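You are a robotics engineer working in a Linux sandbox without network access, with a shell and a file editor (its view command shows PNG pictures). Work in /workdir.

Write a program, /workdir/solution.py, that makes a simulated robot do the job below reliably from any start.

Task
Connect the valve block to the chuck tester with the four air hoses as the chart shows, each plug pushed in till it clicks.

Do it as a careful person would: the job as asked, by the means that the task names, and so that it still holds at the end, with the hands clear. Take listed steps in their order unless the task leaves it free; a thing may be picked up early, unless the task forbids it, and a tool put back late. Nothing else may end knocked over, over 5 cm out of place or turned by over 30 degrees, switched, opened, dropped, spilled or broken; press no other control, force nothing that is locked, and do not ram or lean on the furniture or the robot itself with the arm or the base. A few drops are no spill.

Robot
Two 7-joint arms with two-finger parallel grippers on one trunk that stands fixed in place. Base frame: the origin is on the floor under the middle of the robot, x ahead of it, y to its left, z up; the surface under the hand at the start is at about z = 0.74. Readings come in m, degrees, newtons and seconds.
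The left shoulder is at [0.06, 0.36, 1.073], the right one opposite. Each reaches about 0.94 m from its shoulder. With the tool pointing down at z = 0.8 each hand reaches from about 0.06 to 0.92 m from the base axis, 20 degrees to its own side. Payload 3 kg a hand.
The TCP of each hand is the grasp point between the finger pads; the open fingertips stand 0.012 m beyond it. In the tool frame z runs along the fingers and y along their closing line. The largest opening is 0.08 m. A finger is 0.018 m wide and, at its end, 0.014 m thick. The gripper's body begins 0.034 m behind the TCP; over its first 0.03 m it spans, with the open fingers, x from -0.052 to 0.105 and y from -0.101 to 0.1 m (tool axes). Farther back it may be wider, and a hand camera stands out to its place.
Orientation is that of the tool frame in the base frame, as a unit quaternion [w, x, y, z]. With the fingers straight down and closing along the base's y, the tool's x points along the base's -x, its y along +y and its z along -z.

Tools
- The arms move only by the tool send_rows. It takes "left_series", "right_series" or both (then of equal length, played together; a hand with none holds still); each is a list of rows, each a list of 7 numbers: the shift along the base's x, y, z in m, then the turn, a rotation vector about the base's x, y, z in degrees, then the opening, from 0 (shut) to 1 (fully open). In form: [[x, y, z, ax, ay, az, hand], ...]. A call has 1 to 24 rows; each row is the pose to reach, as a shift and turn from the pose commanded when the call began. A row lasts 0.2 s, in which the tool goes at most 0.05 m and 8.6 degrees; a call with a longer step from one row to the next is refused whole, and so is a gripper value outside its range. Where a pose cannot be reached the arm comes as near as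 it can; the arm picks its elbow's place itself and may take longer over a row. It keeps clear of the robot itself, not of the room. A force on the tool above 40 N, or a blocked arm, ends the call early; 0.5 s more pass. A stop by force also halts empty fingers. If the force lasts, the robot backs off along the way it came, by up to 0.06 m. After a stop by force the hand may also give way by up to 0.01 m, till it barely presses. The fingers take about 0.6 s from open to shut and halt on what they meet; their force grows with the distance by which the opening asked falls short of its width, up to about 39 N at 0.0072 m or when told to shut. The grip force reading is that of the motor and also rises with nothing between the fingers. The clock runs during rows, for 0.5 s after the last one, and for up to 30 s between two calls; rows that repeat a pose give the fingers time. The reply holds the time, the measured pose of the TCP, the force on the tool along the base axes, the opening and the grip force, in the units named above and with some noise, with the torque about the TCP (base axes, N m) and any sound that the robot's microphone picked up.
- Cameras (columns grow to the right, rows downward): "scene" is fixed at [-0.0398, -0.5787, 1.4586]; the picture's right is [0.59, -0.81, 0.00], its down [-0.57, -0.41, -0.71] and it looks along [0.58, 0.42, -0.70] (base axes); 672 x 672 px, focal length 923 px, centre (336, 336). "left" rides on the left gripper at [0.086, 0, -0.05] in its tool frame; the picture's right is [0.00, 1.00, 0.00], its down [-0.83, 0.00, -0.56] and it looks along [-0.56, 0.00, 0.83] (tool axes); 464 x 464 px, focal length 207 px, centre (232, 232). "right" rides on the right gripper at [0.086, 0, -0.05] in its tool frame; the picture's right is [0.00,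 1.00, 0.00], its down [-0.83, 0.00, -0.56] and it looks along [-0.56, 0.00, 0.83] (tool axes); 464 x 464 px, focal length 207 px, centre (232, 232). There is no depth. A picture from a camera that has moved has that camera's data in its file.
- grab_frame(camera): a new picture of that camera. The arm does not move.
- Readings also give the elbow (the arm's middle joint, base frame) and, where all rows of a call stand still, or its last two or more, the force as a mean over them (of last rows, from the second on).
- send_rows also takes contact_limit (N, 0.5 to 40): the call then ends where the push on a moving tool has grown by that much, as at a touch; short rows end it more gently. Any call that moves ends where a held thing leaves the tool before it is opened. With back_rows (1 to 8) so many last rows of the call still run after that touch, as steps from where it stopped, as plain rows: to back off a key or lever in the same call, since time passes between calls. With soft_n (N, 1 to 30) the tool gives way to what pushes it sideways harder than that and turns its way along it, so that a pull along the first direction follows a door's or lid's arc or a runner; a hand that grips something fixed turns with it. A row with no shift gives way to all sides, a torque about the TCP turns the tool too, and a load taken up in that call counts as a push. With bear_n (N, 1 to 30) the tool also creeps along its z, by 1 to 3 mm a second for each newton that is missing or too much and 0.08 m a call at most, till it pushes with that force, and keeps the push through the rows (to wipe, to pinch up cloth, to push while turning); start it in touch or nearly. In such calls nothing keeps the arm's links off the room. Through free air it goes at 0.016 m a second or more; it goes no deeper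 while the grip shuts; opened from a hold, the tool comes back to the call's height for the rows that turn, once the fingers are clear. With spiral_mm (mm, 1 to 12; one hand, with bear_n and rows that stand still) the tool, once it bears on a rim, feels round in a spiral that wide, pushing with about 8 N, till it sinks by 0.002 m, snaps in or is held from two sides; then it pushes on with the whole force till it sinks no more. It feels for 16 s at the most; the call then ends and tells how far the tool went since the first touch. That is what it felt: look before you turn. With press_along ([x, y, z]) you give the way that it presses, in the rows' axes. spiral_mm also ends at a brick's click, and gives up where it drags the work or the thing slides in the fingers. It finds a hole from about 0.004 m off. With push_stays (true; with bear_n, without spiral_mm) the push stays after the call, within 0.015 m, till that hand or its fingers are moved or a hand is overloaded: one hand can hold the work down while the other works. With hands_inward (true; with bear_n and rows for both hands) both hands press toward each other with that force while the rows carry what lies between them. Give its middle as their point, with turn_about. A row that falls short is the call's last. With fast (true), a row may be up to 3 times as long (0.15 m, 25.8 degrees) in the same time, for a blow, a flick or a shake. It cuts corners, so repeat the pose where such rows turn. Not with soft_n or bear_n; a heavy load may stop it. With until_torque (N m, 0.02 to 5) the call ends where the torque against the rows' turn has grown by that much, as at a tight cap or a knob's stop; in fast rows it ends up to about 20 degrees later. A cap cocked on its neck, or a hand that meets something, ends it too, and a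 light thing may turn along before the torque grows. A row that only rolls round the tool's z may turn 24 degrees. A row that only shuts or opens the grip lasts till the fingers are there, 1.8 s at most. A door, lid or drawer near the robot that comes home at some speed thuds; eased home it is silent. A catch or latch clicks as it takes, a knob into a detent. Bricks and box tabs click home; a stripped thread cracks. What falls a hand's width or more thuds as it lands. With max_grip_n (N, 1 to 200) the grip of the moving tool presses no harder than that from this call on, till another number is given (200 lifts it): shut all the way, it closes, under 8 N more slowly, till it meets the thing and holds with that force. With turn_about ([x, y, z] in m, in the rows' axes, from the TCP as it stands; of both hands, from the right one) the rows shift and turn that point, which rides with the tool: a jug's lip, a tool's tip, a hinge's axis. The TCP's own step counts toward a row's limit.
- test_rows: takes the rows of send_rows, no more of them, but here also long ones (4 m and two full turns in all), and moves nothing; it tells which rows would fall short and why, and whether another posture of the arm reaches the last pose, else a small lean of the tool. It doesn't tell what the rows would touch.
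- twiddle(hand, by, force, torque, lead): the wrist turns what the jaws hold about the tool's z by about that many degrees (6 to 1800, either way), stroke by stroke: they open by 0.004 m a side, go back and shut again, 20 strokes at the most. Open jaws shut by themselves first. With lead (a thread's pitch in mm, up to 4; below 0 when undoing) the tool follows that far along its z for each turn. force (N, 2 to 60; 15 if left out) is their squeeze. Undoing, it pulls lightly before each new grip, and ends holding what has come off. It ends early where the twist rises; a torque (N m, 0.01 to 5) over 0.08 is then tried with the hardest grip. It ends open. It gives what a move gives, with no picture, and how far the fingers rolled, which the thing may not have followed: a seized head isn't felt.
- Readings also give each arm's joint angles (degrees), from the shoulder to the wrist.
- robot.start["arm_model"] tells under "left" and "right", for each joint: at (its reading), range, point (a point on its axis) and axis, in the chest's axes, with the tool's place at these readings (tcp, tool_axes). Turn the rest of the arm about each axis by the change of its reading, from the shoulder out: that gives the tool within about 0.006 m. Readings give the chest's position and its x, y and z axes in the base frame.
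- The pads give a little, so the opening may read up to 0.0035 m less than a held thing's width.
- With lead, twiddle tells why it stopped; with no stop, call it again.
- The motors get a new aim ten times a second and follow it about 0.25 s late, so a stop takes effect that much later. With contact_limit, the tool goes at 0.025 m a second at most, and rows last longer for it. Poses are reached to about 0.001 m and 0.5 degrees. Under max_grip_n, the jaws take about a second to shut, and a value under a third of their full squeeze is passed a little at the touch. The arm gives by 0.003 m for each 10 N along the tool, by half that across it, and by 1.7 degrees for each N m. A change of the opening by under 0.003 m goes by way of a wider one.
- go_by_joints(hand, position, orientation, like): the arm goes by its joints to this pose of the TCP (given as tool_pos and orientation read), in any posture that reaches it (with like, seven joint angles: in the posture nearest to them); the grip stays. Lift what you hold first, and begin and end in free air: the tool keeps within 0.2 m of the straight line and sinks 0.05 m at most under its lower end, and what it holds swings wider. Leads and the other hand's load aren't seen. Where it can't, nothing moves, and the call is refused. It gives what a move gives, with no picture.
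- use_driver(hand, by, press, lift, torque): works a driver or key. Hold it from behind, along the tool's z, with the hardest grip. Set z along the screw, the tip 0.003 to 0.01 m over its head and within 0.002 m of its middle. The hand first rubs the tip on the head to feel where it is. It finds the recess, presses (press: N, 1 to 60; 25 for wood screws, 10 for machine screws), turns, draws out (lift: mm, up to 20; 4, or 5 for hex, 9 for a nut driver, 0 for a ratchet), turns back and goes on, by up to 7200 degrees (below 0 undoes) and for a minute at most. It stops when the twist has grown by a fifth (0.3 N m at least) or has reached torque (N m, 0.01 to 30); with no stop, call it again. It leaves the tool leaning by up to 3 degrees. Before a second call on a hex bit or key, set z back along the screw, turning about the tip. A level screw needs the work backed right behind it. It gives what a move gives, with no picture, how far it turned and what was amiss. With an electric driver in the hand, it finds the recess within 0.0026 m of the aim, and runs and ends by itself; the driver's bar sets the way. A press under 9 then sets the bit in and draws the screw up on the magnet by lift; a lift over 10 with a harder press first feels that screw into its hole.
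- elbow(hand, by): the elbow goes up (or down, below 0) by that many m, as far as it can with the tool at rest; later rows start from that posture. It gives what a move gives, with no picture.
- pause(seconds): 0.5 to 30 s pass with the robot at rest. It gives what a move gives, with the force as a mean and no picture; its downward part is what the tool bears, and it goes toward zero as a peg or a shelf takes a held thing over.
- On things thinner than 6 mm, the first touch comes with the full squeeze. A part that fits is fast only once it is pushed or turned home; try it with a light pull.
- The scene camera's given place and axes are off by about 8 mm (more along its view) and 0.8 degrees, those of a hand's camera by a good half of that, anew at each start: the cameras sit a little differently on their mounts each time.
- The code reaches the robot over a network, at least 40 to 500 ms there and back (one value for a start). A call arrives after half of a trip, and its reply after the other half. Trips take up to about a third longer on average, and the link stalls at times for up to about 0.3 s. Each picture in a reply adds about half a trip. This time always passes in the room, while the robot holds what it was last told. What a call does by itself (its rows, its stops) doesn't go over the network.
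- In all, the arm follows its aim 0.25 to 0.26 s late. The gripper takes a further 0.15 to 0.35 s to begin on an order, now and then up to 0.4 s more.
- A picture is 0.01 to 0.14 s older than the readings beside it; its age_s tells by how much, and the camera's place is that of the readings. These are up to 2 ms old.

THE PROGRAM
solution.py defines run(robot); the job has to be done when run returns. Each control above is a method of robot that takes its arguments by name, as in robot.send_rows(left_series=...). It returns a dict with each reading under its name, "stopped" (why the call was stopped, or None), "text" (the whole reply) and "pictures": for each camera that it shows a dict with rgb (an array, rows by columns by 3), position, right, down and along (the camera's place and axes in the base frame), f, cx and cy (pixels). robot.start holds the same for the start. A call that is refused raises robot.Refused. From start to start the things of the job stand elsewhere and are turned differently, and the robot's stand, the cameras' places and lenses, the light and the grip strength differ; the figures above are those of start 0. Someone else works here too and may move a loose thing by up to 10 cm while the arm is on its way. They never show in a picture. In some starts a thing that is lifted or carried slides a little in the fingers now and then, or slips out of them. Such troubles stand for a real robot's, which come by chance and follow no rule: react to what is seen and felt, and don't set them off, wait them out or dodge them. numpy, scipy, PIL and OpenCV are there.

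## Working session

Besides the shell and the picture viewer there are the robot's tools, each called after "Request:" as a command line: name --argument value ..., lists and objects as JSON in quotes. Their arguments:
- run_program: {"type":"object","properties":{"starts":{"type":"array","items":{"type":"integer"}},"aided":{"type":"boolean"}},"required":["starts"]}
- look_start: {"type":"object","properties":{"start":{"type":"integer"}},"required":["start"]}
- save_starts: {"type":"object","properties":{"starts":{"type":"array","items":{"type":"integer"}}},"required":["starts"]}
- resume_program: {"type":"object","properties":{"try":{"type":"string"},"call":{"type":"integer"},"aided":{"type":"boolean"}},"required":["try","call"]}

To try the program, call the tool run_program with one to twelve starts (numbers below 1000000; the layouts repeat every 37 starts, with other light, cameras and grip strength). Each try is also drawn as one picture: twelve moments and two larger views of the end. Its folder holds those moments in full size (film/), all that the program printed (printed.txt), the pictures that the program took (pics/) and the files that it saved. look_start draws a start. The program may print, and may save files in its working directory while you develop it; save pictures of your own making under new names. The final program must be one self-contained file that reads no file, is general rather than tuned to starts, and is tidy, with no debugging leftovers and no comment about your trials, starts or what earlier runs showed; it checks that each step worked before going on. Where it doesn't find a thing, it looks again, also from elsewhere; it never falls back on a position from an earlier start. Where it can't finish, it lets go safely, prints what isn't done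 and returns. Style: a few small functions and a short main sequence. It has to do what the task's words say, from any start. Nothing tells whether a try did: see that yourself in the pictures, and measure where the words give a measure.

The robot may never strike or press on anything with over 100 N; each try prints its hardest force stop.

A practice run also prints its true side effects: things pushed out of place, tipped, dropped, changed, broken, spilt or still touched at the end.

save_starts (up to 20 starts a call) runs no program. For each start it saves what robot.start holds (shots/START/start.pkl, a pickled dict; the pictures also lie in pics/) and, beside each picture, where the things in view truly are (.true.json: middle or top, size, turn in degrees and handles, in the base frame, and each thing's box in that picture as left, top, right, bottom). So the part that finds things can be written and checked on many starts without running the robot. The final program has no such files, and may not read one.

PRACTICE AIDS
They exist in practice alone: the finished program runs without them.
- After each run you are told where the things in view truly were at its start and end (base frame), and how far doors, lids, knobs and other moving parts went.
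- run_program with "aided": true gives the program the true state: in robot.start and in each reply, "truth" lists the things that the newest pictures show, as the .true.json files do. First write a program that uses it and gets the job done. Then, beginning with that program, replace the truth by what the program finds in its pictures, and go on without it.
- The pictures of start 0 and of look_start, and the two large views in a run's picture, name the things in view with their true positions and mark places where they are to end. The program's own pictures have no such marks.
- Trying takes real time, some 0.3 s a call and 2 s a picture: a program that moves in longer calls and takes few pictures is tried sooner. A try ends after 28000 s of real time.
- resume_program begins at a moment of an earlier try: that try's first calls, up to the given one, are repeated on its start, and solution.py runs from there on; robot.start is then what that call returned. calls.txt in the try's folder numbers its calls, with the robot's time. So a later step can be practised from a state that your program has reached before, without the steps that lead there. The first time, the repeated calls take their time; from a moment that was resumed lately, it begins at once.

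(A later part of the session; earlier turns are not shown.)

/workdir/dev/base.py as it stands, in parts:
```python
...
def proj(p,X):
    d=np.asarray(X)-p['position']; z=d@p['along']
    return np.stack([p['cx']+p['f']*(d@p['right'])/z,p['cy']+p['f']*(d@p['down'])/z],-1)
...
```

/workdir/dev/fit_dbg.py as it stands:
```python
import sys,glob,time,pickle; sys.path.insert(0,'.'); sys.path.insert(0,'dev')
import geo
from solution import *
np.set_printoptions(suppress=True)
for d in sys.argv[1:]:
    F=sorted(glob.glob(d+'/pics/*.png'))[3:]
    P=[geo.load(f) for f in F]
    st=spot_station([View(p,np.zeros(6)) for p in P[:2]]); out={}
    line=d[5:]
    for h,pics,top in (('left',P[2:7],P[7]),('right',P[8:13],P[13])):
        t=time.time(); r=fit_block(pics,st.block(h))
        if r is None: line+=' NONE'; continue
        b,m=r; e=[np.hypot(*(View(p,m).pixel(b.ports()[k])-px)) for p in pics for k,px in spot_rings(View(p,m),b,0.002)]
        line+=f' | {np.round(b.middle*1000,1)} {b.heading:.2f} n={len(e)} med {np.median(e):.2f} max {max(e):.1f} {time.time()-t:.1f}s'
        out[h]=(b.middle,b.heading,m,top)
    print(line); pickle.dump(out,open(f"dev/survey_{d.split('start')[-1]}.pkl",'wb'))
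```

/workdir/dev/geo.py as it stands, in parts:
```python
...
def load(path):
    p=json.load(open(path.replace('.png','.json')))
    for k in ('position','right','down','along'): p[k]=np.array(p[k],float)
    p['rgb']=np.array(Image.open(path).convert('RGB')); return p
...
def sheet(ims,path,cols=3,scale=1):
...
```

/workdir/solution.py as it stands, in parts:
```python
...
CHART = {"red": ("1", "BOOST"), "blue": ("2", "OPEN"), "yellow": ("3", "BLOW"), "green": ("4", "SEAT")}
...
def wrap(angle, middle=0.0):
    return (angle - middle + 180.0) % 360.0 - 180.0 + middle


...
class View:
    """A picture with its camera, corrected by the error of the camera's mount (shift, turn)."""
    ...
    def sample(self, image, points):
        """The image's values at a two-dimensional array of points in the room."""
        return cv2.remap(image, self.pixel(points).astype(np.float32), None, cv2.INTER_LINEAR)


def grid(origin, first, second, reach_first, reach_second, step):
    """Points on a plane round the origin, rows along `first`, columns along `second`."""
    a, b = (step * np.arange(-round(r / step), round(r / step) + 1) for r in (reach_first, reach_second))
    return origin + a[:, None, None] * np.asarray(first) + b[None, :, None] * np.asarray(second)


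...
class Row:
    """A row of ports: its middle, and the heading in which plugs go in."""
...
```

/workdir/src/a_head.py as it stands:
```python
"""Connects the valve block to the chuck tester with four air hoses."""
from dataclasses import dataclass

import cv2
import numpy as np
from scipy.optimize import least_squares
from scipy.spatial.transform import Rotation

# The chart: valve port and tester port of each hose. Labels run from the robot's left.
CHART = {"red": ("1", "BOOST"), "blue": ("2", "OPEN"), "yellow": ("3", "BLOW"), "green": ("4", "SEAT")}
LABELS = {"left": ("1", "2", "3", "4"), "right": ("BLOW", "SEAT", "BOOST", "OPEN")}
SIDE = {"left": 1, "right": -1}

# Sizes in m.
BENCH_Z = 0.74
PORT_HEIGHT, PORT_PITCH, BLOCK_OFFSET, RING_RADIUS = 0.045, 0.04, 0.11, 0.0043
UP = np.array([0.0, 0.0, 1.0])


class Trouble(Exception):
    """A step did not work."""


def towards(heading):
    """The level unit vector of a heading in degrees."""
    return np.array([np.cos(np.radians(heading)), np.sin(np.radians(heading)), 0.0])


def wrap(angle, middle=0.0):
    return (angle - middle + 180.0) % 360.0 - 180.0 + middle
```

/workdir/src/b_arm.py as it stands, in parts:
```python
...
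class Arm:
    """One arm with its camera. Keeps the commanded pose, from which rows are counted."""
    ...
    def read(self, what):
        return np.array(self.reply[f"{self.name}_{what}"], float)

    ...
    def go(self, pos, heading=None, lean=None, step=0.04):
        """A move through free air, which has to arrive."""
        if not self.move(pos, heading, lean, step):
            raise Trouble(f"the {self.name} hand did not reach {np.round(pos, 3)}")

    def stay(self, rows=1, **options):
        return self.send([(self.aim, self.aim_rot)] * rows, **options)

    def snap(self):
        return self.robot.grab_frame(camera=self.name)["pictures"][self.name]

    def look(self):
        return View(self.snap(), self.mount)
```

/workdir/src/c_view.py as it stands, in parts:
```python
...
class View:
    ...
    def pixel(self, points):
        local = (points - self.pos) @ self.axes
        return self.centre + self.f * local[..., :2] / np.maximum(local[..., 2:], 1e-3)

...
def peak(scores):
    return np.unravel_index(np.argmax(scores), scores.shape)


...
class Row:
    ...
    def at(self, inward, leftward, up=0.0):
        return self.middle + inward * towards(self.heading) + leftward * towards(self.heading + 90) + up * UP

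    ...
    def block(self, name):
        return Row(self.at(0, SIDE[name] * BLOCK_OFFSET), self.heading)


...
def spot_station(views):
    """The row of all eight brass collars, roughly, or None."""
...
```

```bash
cd /workdir && python - <<'E'
import sys,glob; sys.path.insert(0,'dev'); import geo,cv2,numpy as np
F=sorted(glob.glob('runs/009_start0/pics/*.png'))[3:]
ims=[]
for f,tcp in zip(F[2:],([0.499,-0.1,0.9698],[0.5006,-0.1001,0.9698],[0.5003,-0.08,0.9702])):
    p=geo.load(f); im=cv2.resize(p['rgb'],None,fx=3,fy=3,interpolation=cv2.INTER_CUBIC)
    Q=lambda X:tuple((geo.proj(p,np.array(tcp)+X)*3).astype(int).tolist())
    for a in np.arange(-0.12,0.121,0.02):
        for b in np.arange(-0.02,0.161,0.02): cv2.circle(im,Q([a,0,b]),2,(255,0,0) if abs(a)>1e-6 and abs(b)>1e-6 else (255,255,0),-1)
    c=Q([0,0,0.06]); M=np.float32([[1,0,330-c[0]],[0,1,330-c[1]]]); ims.append(cv2.warpAffine(im,M,(660,660))); print(p['position'])
geo.sheet(ims,'v/a.png',cols=3)
E
```

```text
[0.4997 0.2435 1.0405]
[0.4997 0.2435 1.0405]
[0.4997 0.2436 1.0405]
```

View /workdir/v/a.png

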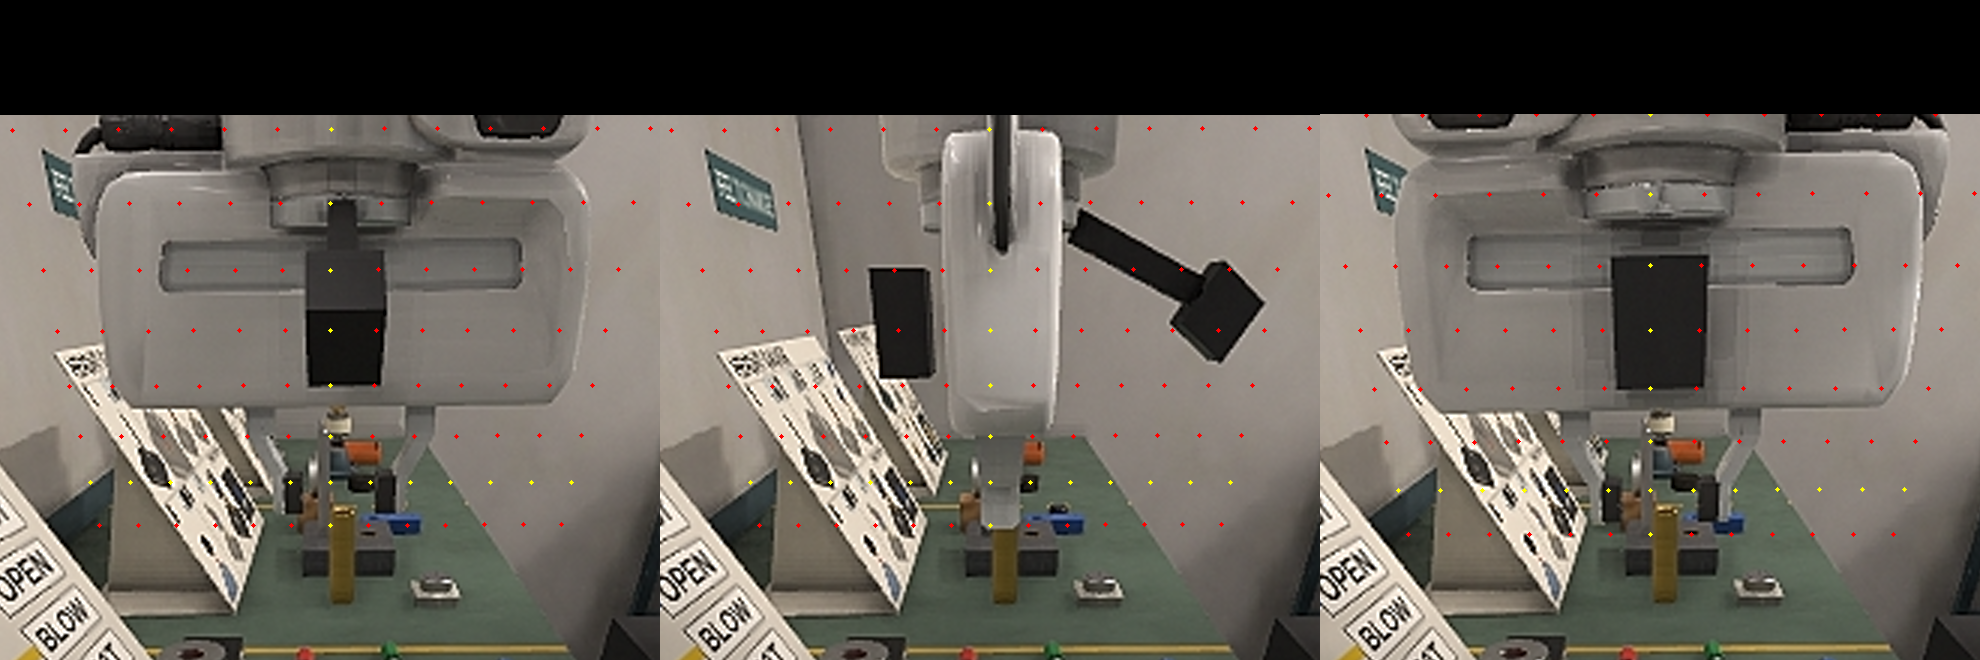

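```bash
cd /workdir && cat > src/t_survey.py <<'E'
def run(robot):
    arms = {n: Arm(robot, n) for n in SIDE}
    for arm in arms.values():
        arm.go([0.45, -0.05 + 0.22 * arm.side, 1.02], lean=-8)
    station = spot_station([a.look() for a in arms.values()])
    def park(arm): arm.go(station.at(-0.13, 0.26 * arm.side, 0.215), 180 * arm.side, 10)
    for arm in arms.values(): park(arm)
    for arm in arms.values():
        b = station.block(arm.name); s = arm.side
        for inward, out, up, turn, lean in ((-0.04, 0.0, 0.10, 205, -5), (-0.05, 0.0, 0.065, 180, -18), (-0.05, 0.0, 0.07, 150, -15), (-0.115, -0.03, 0.06, 85, 15), (-0.15, 0.0, 0.06, 0, 30)):
            arm.go(b.at(inward, out * s, up), station.heading + turn * s, lean)
            arm.stay()
            arm.snap()
        j = arm.read("joint angles")
        park(arm)
        arm.stay()
        arm.snap()
        print(j, arm.read("joint angles"))
E
cat src/a_head.py src/b_arm.py src/c_view.py src/t_survey.py > solution.py
```

```text
(no output)
```

Request:
run_program --starts '[6,10,22,27,28,29]'

```text
start 6: the program ran to its end; ended at 56 s after 44 calls; force stops 0; side effects: none; picture: runs/010_start6/film.png
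truly, at the start (base frame, m): red air hose middle [0.542, -0.059, 0.744]; red hose plug middle [0.595, 0.18, 0.748], turned 159.0 degrees; red hose plug middle [0.526, -0.303, 0.748], turned 174.0 degrees; blue air hose middle [0.325, -0.195, 0.744]; blue hose plug middle [0.276, 0.046, 0.748], turned -167.0 degrees; blue hose plug middle [0.373, -0.436, 0.748], turned -180.0 degrees; yellow air hose middle [0.499, -0.179, 0.744]; yellow hose plug middle [0.517, 0.066, 0.748], turned -165.0 degrees; yellow hose plug middle [0.481, -0.424, 0.748], turned -165.0 degrees; green air hose middle [0.335, -0.085, 0.744]; green hose plug middle [0.308, 0.159, 0.748], turned -174.0 degrees; green hose plug middle [0.377, -0.326, 0.748], turned -161.0 degrees; brass height sleeve middle [0.49, -0.61, 0.794], turned -90.0 degrees; hose chart middle [0.806, -0.125, 0.873], turned -89.0 degrees
truly, at the end (base frame, m): red air hose middle [0.542, -0.059, 0.744]; red hose plug middle [0.595, 0.18, 0.748], turned 159.0 degrees; red hose plug middle [0.526, -0.303, 0.748], turned 174.0 degrees; blue air hose middle [0.325, -0.195, 0.744]; blue hose plug middle [0.276, 0.046, 0.748], turned -167.0 degrees; blue hose plug middle [0.373, -0.436, 0.748], turned -180.0 degrees; yellow air hose middle [0.499, -0.179, 0.744]; yellow hose plug middle [0.517, 0.066, 0.748], turned -165.0 degrees; yellow hose plug middle [0.481, -0.424, 0.748], turned -165.0 degrees; green air hose middle [0.335, -0.085, 0.744]; green hose plug middle [0.308, 0.159, 0.748], turned -174.0 degrees; green hose plug middle [0.377, -0.326, 0.748], turned -161.0 degrees; brass height sleeve middle [0.49, -0.61, 0.794], turned -90.0 degrees; round anvil middle [0.37, -0.61, 0.757], turned -90.0 degrees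; anvil holder middle [0.37, -0.61, 0.747], turned -90.0 degrees
[ 14.9  19.3  30.  136.2 -85.7  29.  -59.8] [  3.1  -8.5  24.2 137.1   9.3  59.9  21.5]
[ -24.6    5.5   37.9  153.5 -127.9   12.   -41.8] [-29.3 -18.9  26.6 146.1   8.5  61.3  -9.6]

start 10: the program ran to its end; ended at 56 s after 44 calls; force stops 0; side effects: none; picture: runs/010_start10/film.png
truly, at the start (base frame, m): red air hose middle [0.651, 0.018, 0.744]; red hose plug middle [0.658, 0.263, 0.748], turned -168.0 degrees; red hose plug middle [0.643, -0.227, 0.748], turned -165.0 degrees; blue air hose middle [0.451, -0.091, 0.744]; blue hose plug middle [0.414, 0.152, 0.748], turned -157.0 degrees; blue hose plug middle [0.487, -0.334, 0.748], turned -161.0 degrees; yellow air hose middle [0.546, -0.064, 0.745]; yellow hose plug middle [0.559, 0.181, 0.748], turned 151.0 degrees; yellow hose plug middle [0.51, -0.307, 0.749], turned -105.0 degrees; green air hose middle [0.487, -0.098, 0.744]; green hose plug middle [0.488, 0.142, 0.748], turned 158.0 degrees; green hose plug middle [0.582, -0.311, 0.748], turned -161.0 degrees; brass height sleeve middle [0.59, -0.51, 0.794], turned -90.0 degrees; hose chart middle [0.887, -0.099, 0.873], turned -92.0 degrees
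truly, at the end (base frame, m): red air hose middle [0.651, 0.018, 0.744]; red hose plug middle [0.658, 0.263, 0.748], turned -168.0 degrees; red hose plug middle [0.643, -0.227, 0.748], turned -165.0 degrees; blue air hose middle [0.451, -0.091, 0.744]; blue hose plug middle [0.414, 0.152, 0.748], turned -157.0 degrees; blue hose plug middle [0.487, -0.334, 0.748], turned -161.0 degrees; yellow air hose middle [0.546, -0.064, 0.745]; yellow hose plug middle [0.559, 0.181, 0.748], turned 151.0 degrees; yellow hose plug middle [0.51, -0.307, 0.749], turned -105.0 degrees; green air hose middle [0.487, -0.098, 0.744]; green hose plug middle [0.488, 0.142, 0.748], turned 158.0 degrees; green hose plug middle [0.582, -0.311, 0.748], turned -161.0 degrees; brass height sleeve middle [0.59, -0.51, 0.794], turned -90.0 degrees; round anvil middle [0.47, -0.51, 0.757], turned -90.0 degrees; anvil holder middle [0.47, -0.51, 0.747], turned -90.0 degrees; hose chart middle [0.887, -0.099, 0.873], turned -92.0 degrees
[ -1.3  21.   27.2 134.1 -95.6  20.4 -67.5] [ -8.7   1.4  21.2 126.    1.6  62.5  11.5]
[  1.5  19.   21.  135.6 -97.8  16.5 -66.5] [ -5.8   0.6  15.6 127.    1.5  62.4   8.9]

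start 22: the program ran to its end; ended at 56 s after 44 calls; force stops 0; side effects: none; picture: runs/010_start22/film.png
truly, at the start (base frame, m): red air hose middle [0.447, -0.233, 0.744]; red hose plug middle [0.448, 0.012, 0.748], turned -167.0 degrees; red hose plug middle [0.445, -0.479, 0.748], turned -164.0 degrees; blue air hose middle [0.314, -0.201, 0.744]; blue hose plug middle [0.326, 0.045, 0.748], turned -170.0 degrees; blue hose plug middle [0.302, -0.446, 0.748], turned -173.0 degrees; yellow air hose middle [0.554, -0.193, 0.744]; yellow hose plug middle [0.524, 0.051, 0.748], turned -154.0 degrees; yellow hose plug middle [0.583, -0.437, 0.748], turned -155.0 degrees; green air hose middle [0.39, -0.237, 0.744]; green hose plug middle [0.39, 0.008, 0.748], turned -168.0 degrees; green hose plug middle [0.39, -0.483, 0.748], turned -167.0 degrees; hose chart middle [0.769, -0.234, 0.873], turned -88.0 degrees; brass height sleeve middle [0.49, -0.66, 0.794], turned -90.0 degrees
truly, at the end (base frame, m): red air hose middle [0.447, -0.233, 0.744]; red hose plug middle [0.448, 0.012, 0.748], turned -167.0 degrees; red hose plug middle [0.445, -0.479, 0.748], turned -164.0 degrees; blue air hose middle [0.314, -0.201, 0.744]; blue hose plug middle [0.326, 0.045, 0.748], turned -170.0 degrees; blue hose plug middle [0.302, -0.446, 0.748], turned -173.0 degrees; yellow air hose middle [0.554, -0.193, 0.744]; yellow hose plug middle [0.524, 0.051, 0.748], turned -154.0 degrees; yellow hose plug middle [0.583, -0.437, 0.748], turned -155.0 degrees; green air hose middle [0.39, -0.237, 0.744]; green hose plug middle [0.39, 0.008, 0.748], turned -168.0 degrees; green hose plug middle [0.39, -0.483, 0.748], turned -167.0 degrees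; brass height sleeve middle [0.49, -0.66, 0.794], turned -90.0 degrees; round anvil middle [0.37, -0.66, 0.757], turned -90.0 degrees; anvil holder middle [0.37, -0.66, 0.747], turned -90.0 degrees; hose chart middle [0.769, -0.234, 0.873], turned -88.0 degrees
[ -6.4  36.1  58.2 130.1 -92.   48.3 -61.1] [-39.8 -12.9  70.2 132.5  19.   62.5  18.7]
[ -36.9    5.3   43.5  153.6 -140.6    9.7  -35.3] [-36.2 -18.4  27.4 145.5   7.7  61.1 -14.9]

start 27: the program ran to its end; ended at 54 s after 44 calls; force stops 0; side effects: none; picture: runs/010_start27/film.png
truly, at the start (base frame, m): red air hose middle [0.579, -0.064, 0.748]; red hose plug middle [0.535, 0.176, 0.748], turned -159.0 degrees; red hose plug middle [0.569, -0.307, 0.748], turned -12.0 degrees; blue air hose middle [0.426, -0.085, 0.744]; blue hose plug middle [0.429, 0.161, 0.748], turned -168.0 degrees; blue hose plug middle [0.423, -0.33, 0.748], turned -171.0 degrees; yellow air hose middle [0.619, 0.004, 0.744]; yellow hose plug middle [0.583, 0.247, 0.748], turned -152.0 degrees; yellow hose plug middle [0.654, -0.239, 0.748], turned -153.0 degrees; green air hose middle [0.533, -0.013, 0.744]; green hose plug middle [0.471, 0.225, 0.748], turned -172.0 degrees; green hose plug middle [0.623, -0.24, 0.748], turned -179.0 degrees; brass height sleeve middle [0.59, -0.51, 0.794], turned -90.0 degrees; round anvil middle [0.47, -0.51, 0.757], turned -90.0 degrees; anvil holder middle [0.47, -0.51, 0.747], turned -90.0 degrees
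truly, at the end (base frame, m): red air hose middle [0.579, -0.064, 0.748]; red hose plug middle [0.535, 0.176, 0.748], turned -159.0 degrees; red hose plug middle [0.569, -0.307, 0.748], turned -12.0 degrees; blue air hose middle [0.426, -0.085, 0.744]; blue hose plug middle [0.429, 0.161, 0.748], turned -168.0 degrees; blue hose plug middle [0.423, -0.33, 0.748], turned -171.0 degrees; yellow air hose middle [0.619, 0.004, 0.744]; yellow hose plug middle [0.583, 0.247, 0.748], turned -152.0 degrees; yellow hose plug middle [0.654, -0.239, 0.748], turned -153.0 degrees; green air hose middle [0.533, -0.013, 0.744]; green hose plug middle [0.471, 0.225, 0.748], turned -172.0 degrees; green hose plug middle [0.623, -0.24, 0.748], turned -179.0 degrees; brass height sleeve middle [0.59, -0.51, 0.794], turned -90.0 degrees; round anvil middle [0.47, -0.51, 0.757], turned -90.0 degrees; anvil holder middle [0.47, -0.51, 0.747], turned -90.0 degrees; hose chart middle [0.909, -0.065, 0.873], turned -92.0 degrees
[ -0.6  20.7  26.1 134.3 -95.7  19.7 -67.2] [ -8.    1.2  20.3 126.5   1.9  62.3  11.3]
[  0.7  19.3  21.9 135.5 -98.7  16.8 -65.4] [ -6.6   0.3  16.6 127.5   2.1  61.9   8.9]

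start 28: the program ran to its end; ended at 56 s after 44 calls; force stops 0; side effects: none; picture: runs/010_start28/film.png
truly, at the start (base frame, m): red air hose middle [0.426, -0.238, 0.746]; red hose plug middle [0.453, 0.005, 0.748], turned 57.0 degrees; red hose plug middle [0.393, -0.481, 0.748], turned 158.0 degrees; blue air hose middle [0.301, -0.206, 0.744]; blue hose plug middle [0.281, 0.039, 0.748], turned -162.0 degrees; blue hose plug middle [0.321, -0.451, 0.748], turned -166.0 degrees; yellow air hose middle [0.497, -0.135, 0.744]; yellow hose plug middle [0.44, 0.104, 0.748], turned -166.0 degrees; yellow hose plug middle [0.553, -0.374, 0.748], turned -165.0 degrees; green air hose middle [0.441, -0.283, 0.744]; green hose plug middle [0.388, -0.044, 0.748], turned -163.0 degrees; green hose plug middle [0.49, -0.524, 0.748], turned -137.0 degrees; brass height sleeve middle [0.49, -0.66, 0.794], turned -90.0 degrees; hose chart middle [0.747, -0.26, 0.873], turned -91.0 degrees; round anvil middle [0.37, -0.66, 0.757], turned -90.0 degrees; anvil holder middle [0.37, -0.66, 0.747], turned -90.0 degrees
truly, at the end (base frame, m): red air hose middle [0.426, -0.238, 0.746]; red hose plug middle [0.453, 0.005, 0.748], turned 57.0 degrees; red hose plug middle [0.393, -0.481, 0.748], turned 158.0 degrees; blue air hose middle [0.301, -0.206, 0.744]; blue hose plug middle [0.281, 0.039, 0.748], turned -162.0 degrees; blue hose plug middle [0.321, -0.451, 0.748], turned -166.0 degrees; yellow air hose middle [0.497, -0.135, 0.744]; yellow hose plug middle [0.44, 0.104, 0.748], turned -166.0 degrees; yellow hose plug middle [0.553, -0.374, 0.748], turned -165.0 degrees; green air hose middle [0.441, -0.283, 0.744]; green hose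 plug middle [0.388, -0.044, 0.748], turned -163.0 degrees; green hose plug middle [0.49, -0.524, 0.748], turned -137.0 degrees; brass height sleeve middle [0.49, -0.66, 0.794], turned -90.0 degrees; round anvil middle [0.37, -0.66, 0.757], turned -90.0 degrees; anvil holder middle [0.37, -0.66, 0.747], turned -90.0 degrees; hose chart middle [0.747, -0.26, 0.873], turned -91.0 degrees
[ 25.8  22.6  23.  129.8 -79.   30.  -63.1] [ 14.5  -3.9  17.5 132.4   7.5  60.   27.7]
[ -38.5    5.7   44.5  153.4 -138.6    9.9  -37.9] [-37.5 -17.7  28.5 144.8   7.5  61.  -15. ]

start 29: the program ran to its end; ended at 52 s after 44 calls; force stops 0; side effects: none; picture: runs/010_start29/film.png
truly, at the start (base frame, m): red air hose middle [0.435, -0.002, 0.745]; red hose plug middle [0.435, 0.241, 0.748], turned -175.0 degrees; red hose plug middle [0.503, -0.23, 0.749], turned -59.0 degrees; blue air hose middle [0.32, -0.036, 0.744]; blue hose plug middle [0.319, 0.21, 0.748], turned -167.0 degrees; blue hose plug middle [0.321, -0.281, 0.748], turned -170.0 degrees; yellow air hose middle [0.488, -0.068, 0.744]; yellow hose plug middle [0.489, 0.178, 0.748], turned 173.0 degrees; yellow hose plug middle [0.485, -0.314, 0.748], turned -161.0 degrees; green air hose middle [0.437, -0.134, 0.744]; green hose plug middle [0.477, 0.107, 0.748], turned 53.0 degrees; green hose plug middle [0.404, -0.375, 0.748], turned -168.0 degrees; hose chart middle [0.772, -0.078, 0.873], turned -83.0 degrees; brass height sleeve middle [0.49, -0.56, 0.794], turned -90.0 degrees
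truly, at the end (base frame, m): red air hose middle [0.435, -0.002, 0.745]; red hose plug middle [0.435, 0.241, 0.748], turned -175.0 degrees; red hose plug middle [0.503, -0.23, 0.749], turned -59.0 degrees; blue air hose middle [0.32, -0.036, 0.744]; blue hose plug middle [0.319, 0.21, 0.748], turned -167.0 degrees; blue hose plug middle [0.321, -0.281, 0.748], turned -170.0 degrees; yellow air hose middle [0.488, -0.068, 0.744]; yellow hose plug middle [0.489, 0.178, 0.748], turned 173.0 degrees; yellow hose plug middle [0.485, -0.314, 0.748], turned -161.0 degrees; green air hose middle [0.437, -0.134, 0.744]; green hose plug middle [0.477, 0.107, 0.748], turned 53.0 degrees; green hose plug middle [0.404, -0.375, 0.748], turned -168.0 degrees; brass height sleeve middle [0.49, -0.56, 0.794], turned -90.0 degrees; round anvil middle [0.37, -0.56, 0.757], turned -90.0 degrees; anvil holder middle [0.37, -0.56, 0.747], turned -90.0 degrees; hose chart middle [0.772, -0.078, 0.873], turned -83.0 degrees
[  6.8  14.   31.  143.7 -93.6  24.  -55.9] [ -7.6 -14.5  27.7 142.3  11.5  60.4  12.4]
[ -11.4    7.2   34.1  152.  -113.1   16.   -48.3] [-19.9 -19.2  25.9 146.4  10.4  61.7  -1.9]
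```

```bash
cd /workdir && python dev/fit_dbg.py runs/010_start{6,10,22} & cd /workdir && python dev/fit_dbg.py runs/010_start{27,28,29}; wait; python - <<'E'
import sys,pickle; sys.path.insert(0,'dev'); sys.path.insert(0,'.')
import geo
from solution import *
ims=[]
for s in (6,10,22,27,28,29):
    d=pickle.load(open(f'dev/survey_{s}.pkl','rb')); st=Row((d['left'][0]+d['right'][0])/2,0)
    for h in SIDE:
        v=View(d[h][3],d[h][2]); pts=grid(st.at(-0.14,0.2*SIDE[h],-0.037),[-1,0,0],[0,-1,0],0.22,0.23,0.001)
        ims.append(v.sample(v.rgb,pts))
geo.sheet(ims,'v/a.png',cols=4)
E
```

```text
010_start6 | [569.1  -1.  784.5] -0.05 n=20 med 0.26 max 0.4 4.6s | [ 569.8 -220.3  785.1] 0.02 n=20 med 0.24 max 0.4 4.5s
010_start10 | [669.1 101.1 784.4] 0.03 n=20 med 0.00 max 0.4 4.4s | [ 669.5 -119.3  785.2] 0.12 n=20 med 0.00 max 0.4 4.1s
010_start22 | [570.5 -49.1 784.7] -0.03 n=17 med 0.00 max 0.4 4.3s | [ 570.4 -269.7  785. ] -0.28 n=20 med 0.00 max 0.5 4.4s
010_start27 | [670.  100.8 784.8] -0.10 n=20 med 0.09 max 0.4 4.7s | [ 669.6 -119.5  785.6] 0.13 n=19 med 0.28 max 0.6 4.5s
010_start28 | [568.6 -49.4 784.5] -0.00 n=20 med 0.00 max 0.3 4.5s | [ 569.6 -270.   784.8] -0.11 n=20 med 0.00 max 0.4 4.6s
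010_start29 | [570.   51.  784.4] -0.16 n=20 med 0.00 max 0.3 4.2s | [ 569.7 -169.5  785.5] -0.29 n=20 med 0.25 max 0.6 4.2s
```

View /workdir/v/a.png

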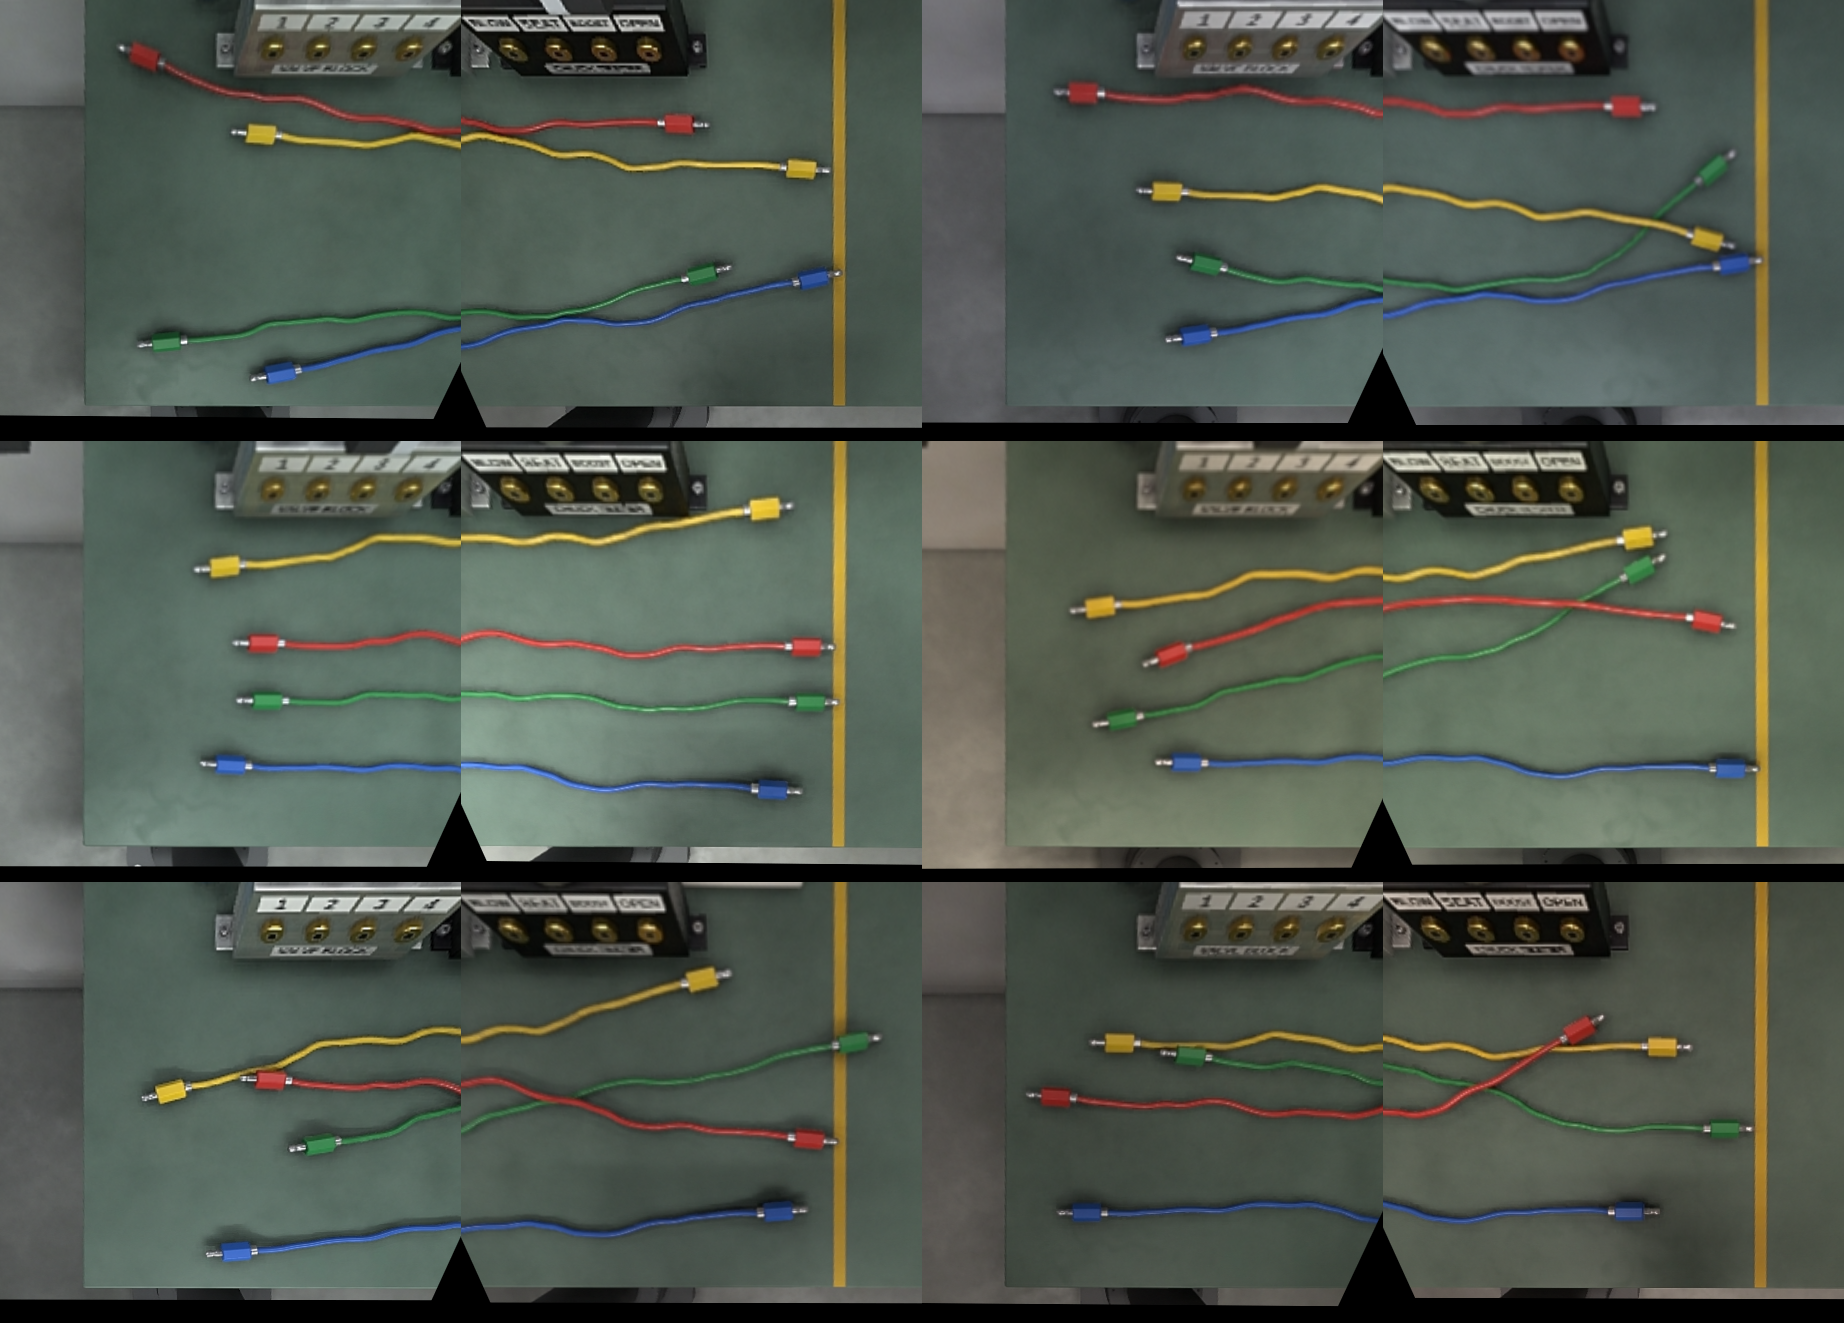

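```bash
cd /workdir && python - <<'E'
import sys,pickle; sys.path.insert(0,'dev'); sys.path.insert(0,'.')
import geo
from solution import *
L=pickle.load(open('dev/layouts.pkl','rb'))
for s in (6,10,22,27,28,29):
    d=pickle.load(open(f'dev/survey_{s}.pkl','rb')); st=Row((d['left'][0]+d['right'][0])/2,0)
    for h in SIDE:
        v=View(d[h][3],d[h][2]); hsv=cv2.cvtColor(v.rgb.astype(np.float32)/255,cv2.COLOR_RGB2HSV); o=f'{s} {h} '
        for c in CHART:
            p=max(L[s][c],key=lambda p:p[1]*SIDE[h]); q=v.sample(hsv,grid(np.array(p),[1,0,0],[0,1,0],.004,.006,.002)).reshape(-1,3); q[:,0]=wrap(q[:,0],120)
            o+=f'{c[0]} h{np.percentile(q[:,0],10):.0f}-{np.percentile(q[:,0],90):.0f} s{np.percentile(q[:,1],10):.2f} v{np.median(q[:,2]):.2f} | '
        q=v.sample(hsv,grid(st.at(-0.15,.0,-.045)+[0,.2*SIDE[h],0],[1,0,0],[0,1,0],.13,.12,.004)).reshape(-1,3); o+=f'bench h{np.median(q[:,0]):.0f} s{np.median(q[:,1]):.2f}'
        if h=='right':
            q=v.sample(hsv,grid(st.at(-0.15,-.35,-.045),[1,0,0],[0,1,0],.15,.002,.002)).reshape(-1,3); o+=f' tape h{np.median(q[:,0]):.0f} s{np.median(q[:,1]):.2f} v{np.median(q[:,2]):.2f}'
        print(o)
E
```

```text
6 left r h2-3 s0.69 v0.51 | b h218-220 s0.63 v0.71 | y h49-51 s0.66 v0.75 | g h135-136 s0.43 v0.52 | bench h148 s0.19
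6 right r h1-3 s0.65 v0.66 | b h220-221 s0.66 v0.61 | y h47-48 s0.69 v0.78 | g h134-136 s0.47 v0.46 | bench h143 s0.15 tape h43 s0.71 v0.62
10 left r h0-1 s0.68 v0.57 | b h221-222 s0.67 v0.65 | y h46-48 s0.69 v0.73 | g h138-140 s0.51 v0.45 | bench h162 s0.16
10 right r h-0-57 s0.65 v0.64 | b h222-223 s0.69 v0.62 | y h47-47 s0.71 v0.73 | g h138-140 s0.52 v0.47 | bench h166 s0.15 tape h43 s0.69 v0.62
22 left r h0-2 s0.60 v0.81 | b h220-221 s0.65 v0.79 | y h49-50 s0.73 v0.85 | g h137-138 s0.52 v0.60 | bench h150 s0.18
22 right r h1-3 s0.60 v0.82 | b h220-222 s0.63 v0.61 | y h48-48 s0.75 v0.92 | g h134-135 s0.50 v0.54 | bench h141 s0.15 tape h44 s0.70 v0.72
27 left r h4-4 s0.67 v0.76 | b h219-220 s0.59 v0.65 | y h43-44 s0.77 v0.81 | g h122-126 s0.46 v0.47 | bench h86 s0.18
27 right r h3-4 s0.64 v0.83 | b h218-220 s0.62 v0.66 | y h47-48 s0.77 v0.86 | g h129-131 s0.50 v0.54 | bench h110 s0.16 tape h44 s0.73 v0.79
28 left r h0-2 s0.57 v0.75 | b h219-221 s0.66 v0.77 | y h48-49 s0.72 v0.86 | g h135-137 s0.52 v0.53 | bench h149 s0.17
28 right r h1-2 s0.67 v0.63 | b h220-222 s0.65 v0.51 | y h46-46 s0.74 v0.72 | g h132-134 s0.46 v0.43 | bench h134 s0.13 tape h42 s0.71 v0.61
29 left r h2-3 s0.70 v0.53 | b h221-223 s0.62 v0.47 | y h44-46 s0.74 v0.66 | g h127-131 s0.42 v0.42 | bench h113 s0.13
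29 right r h3-5 s0.69 v0.59 | b h221-227 s0.49 v0.49 | y h41-44 s0.70 v0.81 | g h125-127 s0.42 v0.45 | bench h87 s0.13 tape h40 s0.75 v0.67
```

```bash
cd /workdir && cat > src/d_plug.py <<'E'
# ---------------------------------------------------------------- plugs

@dataclass
class Plug:
    """A loose plug: the middle of its coloured body, and the heading of its tip."""
    colour: str
    middle: np.ndarray
    heading: float
    score: float

    def at(self, ahead, leftward=0.0, up=0.0):
        return Row(self.middle, self.heading).at(ahead, leftward, up)


def corners(row, ahead, leftward, up):
    return np.array([row.at(a, b, c) for a in ahead for b in leftward for c in up])


def colour_masks(view, hidden=()):
    """For each hose, how surely each pixel shows it; blank within the hidden boxes."""
    hue, saturation, value = cv2.split(cv2.cvtColor(view.rgb.astype(np.float32), cv2.COLOR_RGB2HSV))
    vivid = np.clip((saturation - 0.27) / 0.12, 0, 1) * (value > 35)
    for box in hidden:
        cv2.fillConvexPoly(vivid, cv2.convexHull(view.pixel(box).astype(np.int32)), 0)
    return {colour: vivid * (abs(wrap(hue - middle)) < 22) for colour, middle in HUES.items()}


def plug_pattern(step):
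    """Weights for a plug's outline, tip in the last rows, with its hose behind."""
    ahead, aside, _ = grid(np.zeros(3), [1, 0, 0], [0, 1, 0], 0.036, 0.016, step).transpose(2, 0, 1)
    along, across = abs(ahead), abs(aside)
    parts = ((1.0, (along < 0.015) & (across < 0.009)),
             (-0.5, (along < 0.015) & (across > 0.009) & (across < 0.014)),
             (-0.4, (along > 0.015) & (along < 0.020) & (across < 0.009)),
             (-0.2, (ahead > 0.023) & (across < 0.005)),
             (0.2, (ahead < -0.023) & (across < 0.005)))
    pattern = sum(weight * part / part.sum() for weight, part in parts).astype(np.float32)
    return cv2.GaussianBlur(pattern, (0, 0), 0.001 / step)


def match_plug(view, mask, colour, near, headings, reach, step):
    """The plug that fits the mask best near a place."""
    pattern, fits = plug_pattern(step), []
    for heading in headings:
        points = grid(near, towards(heading), towards(heading + 90), 0.036 + reach, 0.016 + reach, step)
        scores = cv2.matchTemplate(view.sample(mask, points), pattern, cv2.TM_CCORR)
        middle = points[tuple(np.add(peak(scores), np.array(pattern.shape) // 2))]
        fits.append(Plug(colour, middle, heading, scores.max()))
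    return max(fits, key=lambda plug: plug.score)


def find_plugs(view, mask, colour, points):
    """The plugs of one colour on a 1 mm grid of points, the best first."""
    filled = cv2.GaussianBlur(view.sample(mask, points), (0, 0), 5)
    plugs = []
    while filled.max() > 0.65 and len(plugs) < 30:
        spot = peak(filled)
        rough = match_plug(view, mask, colour, points[spot], range(0, 360, 15), 0.01, 0.001)
        plugs.append(match_plug(view, mask, colour, rough.middle, rough.heading + np.arange(-10, 11), 0.002, 0.0004))
        cv2.circle(filled, (int(spot[1]), int(spot[0])), 18, 0, -1)
    return distinct([plug for plug in plugs if plug.score > 0.55])


def distinct(plugs):
    """The plugs, the best first, without second sightings of the same one."""
    kept = []
    for plug in sorted(plugs, key=lambda plug: -plug.score):
        if all(np.linalg.norm(plug.middle - other.middle) > 0.017 for other in kept):
            kept.append(plug)
    return kept


E
python - <<'E'
s=open('/workdir/src/a_head.py').read()
if 'HUES' not in s:
    s=s.replace('SIDE = {"left": 1, "right": -1}\n','SIDE = {"left": 1, "right": -1}\nHUES = {"red": 2, "yellow": 46, "green": 132, "blue": 220}\n')
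    s=s.replace('BENCH_Z = 0.74\n','BENCH_Z, PLUG_Z = 0.74, 0.748\n')
open('/workdir/src/a_head.py','w').write(s)
E
cat src/a_head.py src/b_arm.py src/c_view.py src/d_plug.py src/t_survey.py > solution.py
python - <<'E'
import sys,pickle,time; sys.path.insert(0,'dev'); sys.path.insert(0,'.')
import geo
from solution import *
L=pickle.load(open('dev/layouts.pkl','rb'))
for s in (6,10,22,27,28,29):
    d=pickle.load(open(f'dev/survey_{s}.pkl','rb')); st=Row((d['left'][0]+d['right'][0])/2,0)
    for h in SIDE:
        t=time.time(); v=View(d[h][3],d[h][2]); o=f'{s} {h} '
        M=colour_masks(v,[corners(st,(0,.07),(-.19,.19),(-.012,.07))])
        pts=grid(st.at(-0.14,0.2*SIDE[h],-0.037),[1,0,0],[0,1,0],0.2,0.25,0.001)
        for c in CHART:
            for p in find_plugs(v,M[c],c,pts):
                q=min(L[s][c],key=lambda q:np.linalg.norm(q-p.middle)); e=(p.at(0.0045)-q)*1000
                o+=f'{c[0]} {p.score:.2f} h{p.heading} e{e[0]:.1f},{e[1]:.1f} | '
        print(o,f'{time.time()-t:.1f}s')
E
```

```text
6 left r 0.85 h66 e0.1,-0.6 | b 0.94 h100 e0.5,-2.0 | y 0.89 h83 e-0.8,-2.7 | y 0.60 h248 e-9.6,-47.0 | g 0.96 h95 e-0.3,-0.8 |  1.7s
6 right r 0.94 h266 e-0.6,0.3 | r 0.60 h75 e4.6,45.5 | b 0.95 h281 e-0.5,-1.0 | y 0.83 h264 e-0.5,-0.6 | y 0.77 h180 e-226.6,-34.7 | y 0.60 h71 e6.6,43.8 | y 0.58 h170 e-90.0,-32.2 | y 0.58 h190 e-126.1,-36.8 | y 0.57 h285 e-1.4,-163.8 | g 0.95 h284 e-0.0,0.1 |  3.9s
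10 left r 0.86 h86 e-1.4,1.7 | r 0.58 h250 e-8.6,-43.8 | b 0.91 h97 e0.3,0.2 | y 0.90 h86 e-0.6,0.3 | y 0.60 h252 e-7.1,-45.2 | g 0.92 h76 e-1.5,-0.3 |  2.9s
10 right r 0.87 h268 e0.4,0.8 | b 0.90 h278 e-0.0,-0.7 | y 0.91 h253 e-0.8,-0.4 | y 0.73 h180 e-155.2,-51.1 | y 0.60 h60 e15.5,43.0 | y 0.56 h191 e-42.4,-53.4 | y 0.56 h350 e1.8,-53.3 | g 0.92 h309 e0.8,-1.0 |  4.7s
22 left r 0.95 h88 e0.6,0.1 | b 0.93 h86 e1.5,0.0 | y 0.87 h95 e0.5,-0.0 | y 0.62 h260 e0.8,-45.9 | y 0.58 h86 e31.8,-161.0 | y 0.58 h258 e23.5,-231.6 | g 0.93 h88 e1.6,0.5 |  2.2s
22 right r 0.96 h268 e-0.5,0.1 | b 0.95 h265 e-0.2,0.8 | y 0.79 h272 e-2.6,-0.5 | y 0.76 h180 e-327.7,-69.4 | y 0.64 h82 e-3.1,45.2 | y 0.58 h92 e28.4,-154.9 | y 0.57 h92 e-16.3,122.7 | y 0.56 h349 e-171.5,-72.6 | y 0.56 h79 e-26.2,213.9 | y 0.56 h108 e-33.9,169.3 | y 0.56 h190 e-214.9,-72.2 | g 0.94 h269 e-0.2,0.5 |  4.6s
27 left r 0.88 h108 e0.6,-0.1 | r 0.58 h271 e10.5,-44.5 | b 0.96 h88 e0.4,0.1 | y 0.77 h91 e3.5,0.5 | y 0.68 h260 e2.8,-44.7 | y 0.63 h80 e-32.1,219.5 | y 0.63 h259 e-39.0,178.3 | y 0.62 h88 e34.7,-157.9 | y 0.60 h260 e29.1,-234.0 | y 0.58 h272 e12.0,-110.6 | g 0.93 h100 e0.0,0.1 |  3.7s
27 right r 0.93 h260 e-0.1,-0.3 | b 0.94 h268 e-0.4,-0.8 | y 0.78 h181 e-299.3,-119.4 | y 0.78 h273 e-4.1,-0.2 | y 0.67 h84 e-5.1,46.2 | y 0.59 h285 e-32.0,206.5 | y 0.58 h106 e28.1,-239.5 | y 0.58 h106 e-39.2,174.0 | y 0.56 h93 e-19.6,120.4 | g 0.86 h297 e0.3,0.5 |  5.3s
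28 left r 0.95 h86 e-1.6,-0.2 | b 0.94 h94 e-1.3,0.2 | y 0.91 h103 e-0.9,0.3 | g 0.93 h99 e-1.9,-0.6 |  1.2s
28 right r 0.94 h263 e-0.9,-1.1 | b 0.94 h273 e-0.7,0.2 | y 0.77 h289 e4.4,0.9 | y 0.77 h179 e-298.0,-133.6 | y 0.76 h185 e-45.6,-135.2 | y 0.73 h-4 e-85.8,-135.0 | y 0.69 h89 e-8.5,44.4 | y 0.57 h109 e50.1,-234.7 | y 0.56 h272 e-49.7,151.6 | y 0.55 h170 e-150.4,-132.1 | y 0.55 h191 e-184.9,-136.3 | g 0.87 h281 e-0.0,-2.0 |  4.0s
29 left r 0.93 h84 e0.7,1.1 | b 0.97 h89 e1.3,1.2 | y 0.86 h87 e0.3,0.5 | y 0.63 h254 e-4.0,-44.9 | y 0.56 h78 e10.4,-164.3 | y 0.56 h252 e-7.9,-237.6 | y 0.56 h103 e-5.3,-101.9 | g 0.92 h84 e-1.9,0.1 |  2.0s
29 right r 0.84 h298 e1.3,0.5 | b 0.96 h269 e-0.2,1.2 | y 0.87 h268 e-0.1,1.2 | y 0.79 h180 e-230.7,-92.3 | y 0.62 h74 e3.4,46.4 | g 0.91 h269 e-0.6,0.2 |  4.7s
```

```bash
cd /workdir && python - <<'E'
s=open('src/a_head.py').read()
s=s.replace('HUES = {"red": 2, "yellow": 46, "green": 132, "blue": 220}\n','# Hue in degrees, and the saturation at the edge of a hose against the bench.\nTINTS = {"red": (2, 0.45), "yellow": (46, 0.54), "green": (132, 0.33), "blue": (220, 0.42)}\n')
open('src/a_head.py','w').write(s)
s=open('src/d_plug.py').read()
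a=s.index("    vivid = np.clip"); b=s.index("def plug_pattern")
s=s[:a]+'''    saturation[value < 35] = 0
    for box in hidden:
        cv2.fillConvexPoly(saturation, cv2.convexHull(view.pixel(box).astype(np.int32)), 0)
    return {colour: np.clip(0.5 + (saturation - edge) / 0.12, 0, 1) * (abs(wrap(hue - middle)) < 22)
            for colour, (middle, edge) in TINTS.items()}


'''+s[b:]
open('src/d_plug.py','w').write(s)
E
cat src/a_head.py src/b_arm.py src/c_view.py src/d_plug.py src/t_survey.py > solution.py
cat > dev/plug_dbg.py <<'E'
import sys,pickle,time; sys.path.insert(0,'dev'); sys.path.insert(0,'.')
import geo
from solution import *
L=pickle.load(open('dev/layouts.pkl','rb'))
for s in (6,10,22,27,28,29):
    d=pickle.load(open(f'dev/survey_{s}.pkl','rb')); st=Row((d['left'][0]+d['right'][0])/2,0)
    for h in SIDE:
        t=time.time(); v=View(d[h][3],d[h][2]); o=f'{s} {h} '
        M=colour_masks(v,[corners(st,(0,.07),(-.19,.19),(-.012,.07))])
        pts=grid(st.at(-0.14,0.2*SIDE[h],-0.037),[1,0,0],[0,1,0],0.2,0.25,0.001)
        for c in CHART:
            for p in find_plugs(v,M[c],c,pts):
                q=min(L[s][c],key=lambda q:np.linalg.norm(q-p.middle)); e=(p.at(0.0045)-q)*1000
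                o+=f'{c[0]} {p.score:.2f} h{p.heading} e{e[0]:.1f},{e[1]:.1f} | '
        print(o,f'{time.time()-t:.1f}s')
E
python dev/plug_dbg.py
```

```text
6 left r 0.86 h66 e-0.0,-0.5 | b 0.95 h101 e0.4,-2.0 | y 0.88 h84 e-1.6,-2.2 | g 0.95 h95 e-0.3,-0.8 |  0.7s
6 right r 0.94 h267 e-0.5,0.3 | b 0.95 h281 e-0.6,-1.1 | y 0.83 h264 e-0.8,-0.1 | y 0.60 h181 e-225.4,-35.2 | g 0.95 h284 e-0.0,0.1 |  2.0s
10 left r 0.89 h85 e-0.5,1.7 | b 0.94 h97 e0.3,0.2 | y 0.88 h86 e-0.4,0.4 | g 0.92 h76 e-1.5,-0.3 |  0.5s
10 right r 0.91 h268 e-0.2,0.8 | b 0.94 h278 e-0.5,-0.6 | y 0.88 h253 e-0.6,-0.5 | y 0.58 h182 e-153.8,-52.0 | g 0.92 h309 e0.8,-1.0 |  2.0s
22 left r 0.93 h88 e0.6,0.5 | b 0.94 h86 e1.8,0.1 | y 0.89 h95 e0.2,0.0 | g 0.93 h88 e1.6,0.5 |  0.5s
22 right r 0.92 h269 e-0.2,0.5 | b 0.94 h266 e0.3,0.8 | y 0.77 h276 e-0.4,-0.3 | y 0.60 h179 e-326.7,-68.9 | g 0.94 h269 e-0.2,0.5 |  2.3s
27 left r 0.94 h108 e0.6,-0.1 | b 0.93 h88 e0.4,0.1 | y 0.89 h96 e0.7,0.4 | y 0.59 h262 e2.0,-45.5 | g 0.93 h100 e0.0,0.1 |  1.3s
27 right r 0.94 h260 e-0.1,-0.3 | b 0.94 h268 e-0.4,-0.8 | y 0.76 h276 e-1.1,0.3 | y 0.64 h181 e-298.3,-119.8 | g 0.86 h297 e0.3,0.5 |  2.1s
28 left r 0.94 h85 e-1.1,-0.3 | b 0.95 h94 e-1.3,0.2 | y 0.88 h104 e-1.5,-0.1 | g 0.93 h99 e-1.9,-0.6 |  0.4s
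28 right r 0.95 h263 e-1.2,-0.7 | b 0.93 h274 e-0.3,0.2 | y 0.76 h283 e0.1,-0.0 | y 0.61 h181 e-297.0,-134.6 | y 0.60 h184 e-45.3,-136.6 | y 0.58 h91 e-8.6,45.2 | y 0.57 h-5 e-86.6,-136.7 | g 0.87 h281 e-0.0,-2.0 |  1.9s
29 left r 0.96 h85 e0.6,1.2 | b 0.95 h90 e0.8,1.2 | y 0.89 h88 e-0.2,0.2 | g 0.91 h84 e-1.8,0.5 |  0.5s
29 right r 0.90 h298 e0.8,0.4 | b 0.95 h269 e0.2,1.2 | y 0.91 h268 e-0.1,1.2 | y 0.67 h180 e-229.7,-92.3 | g 0.91 h269 e-0.6,0.2 |  1.9s
```

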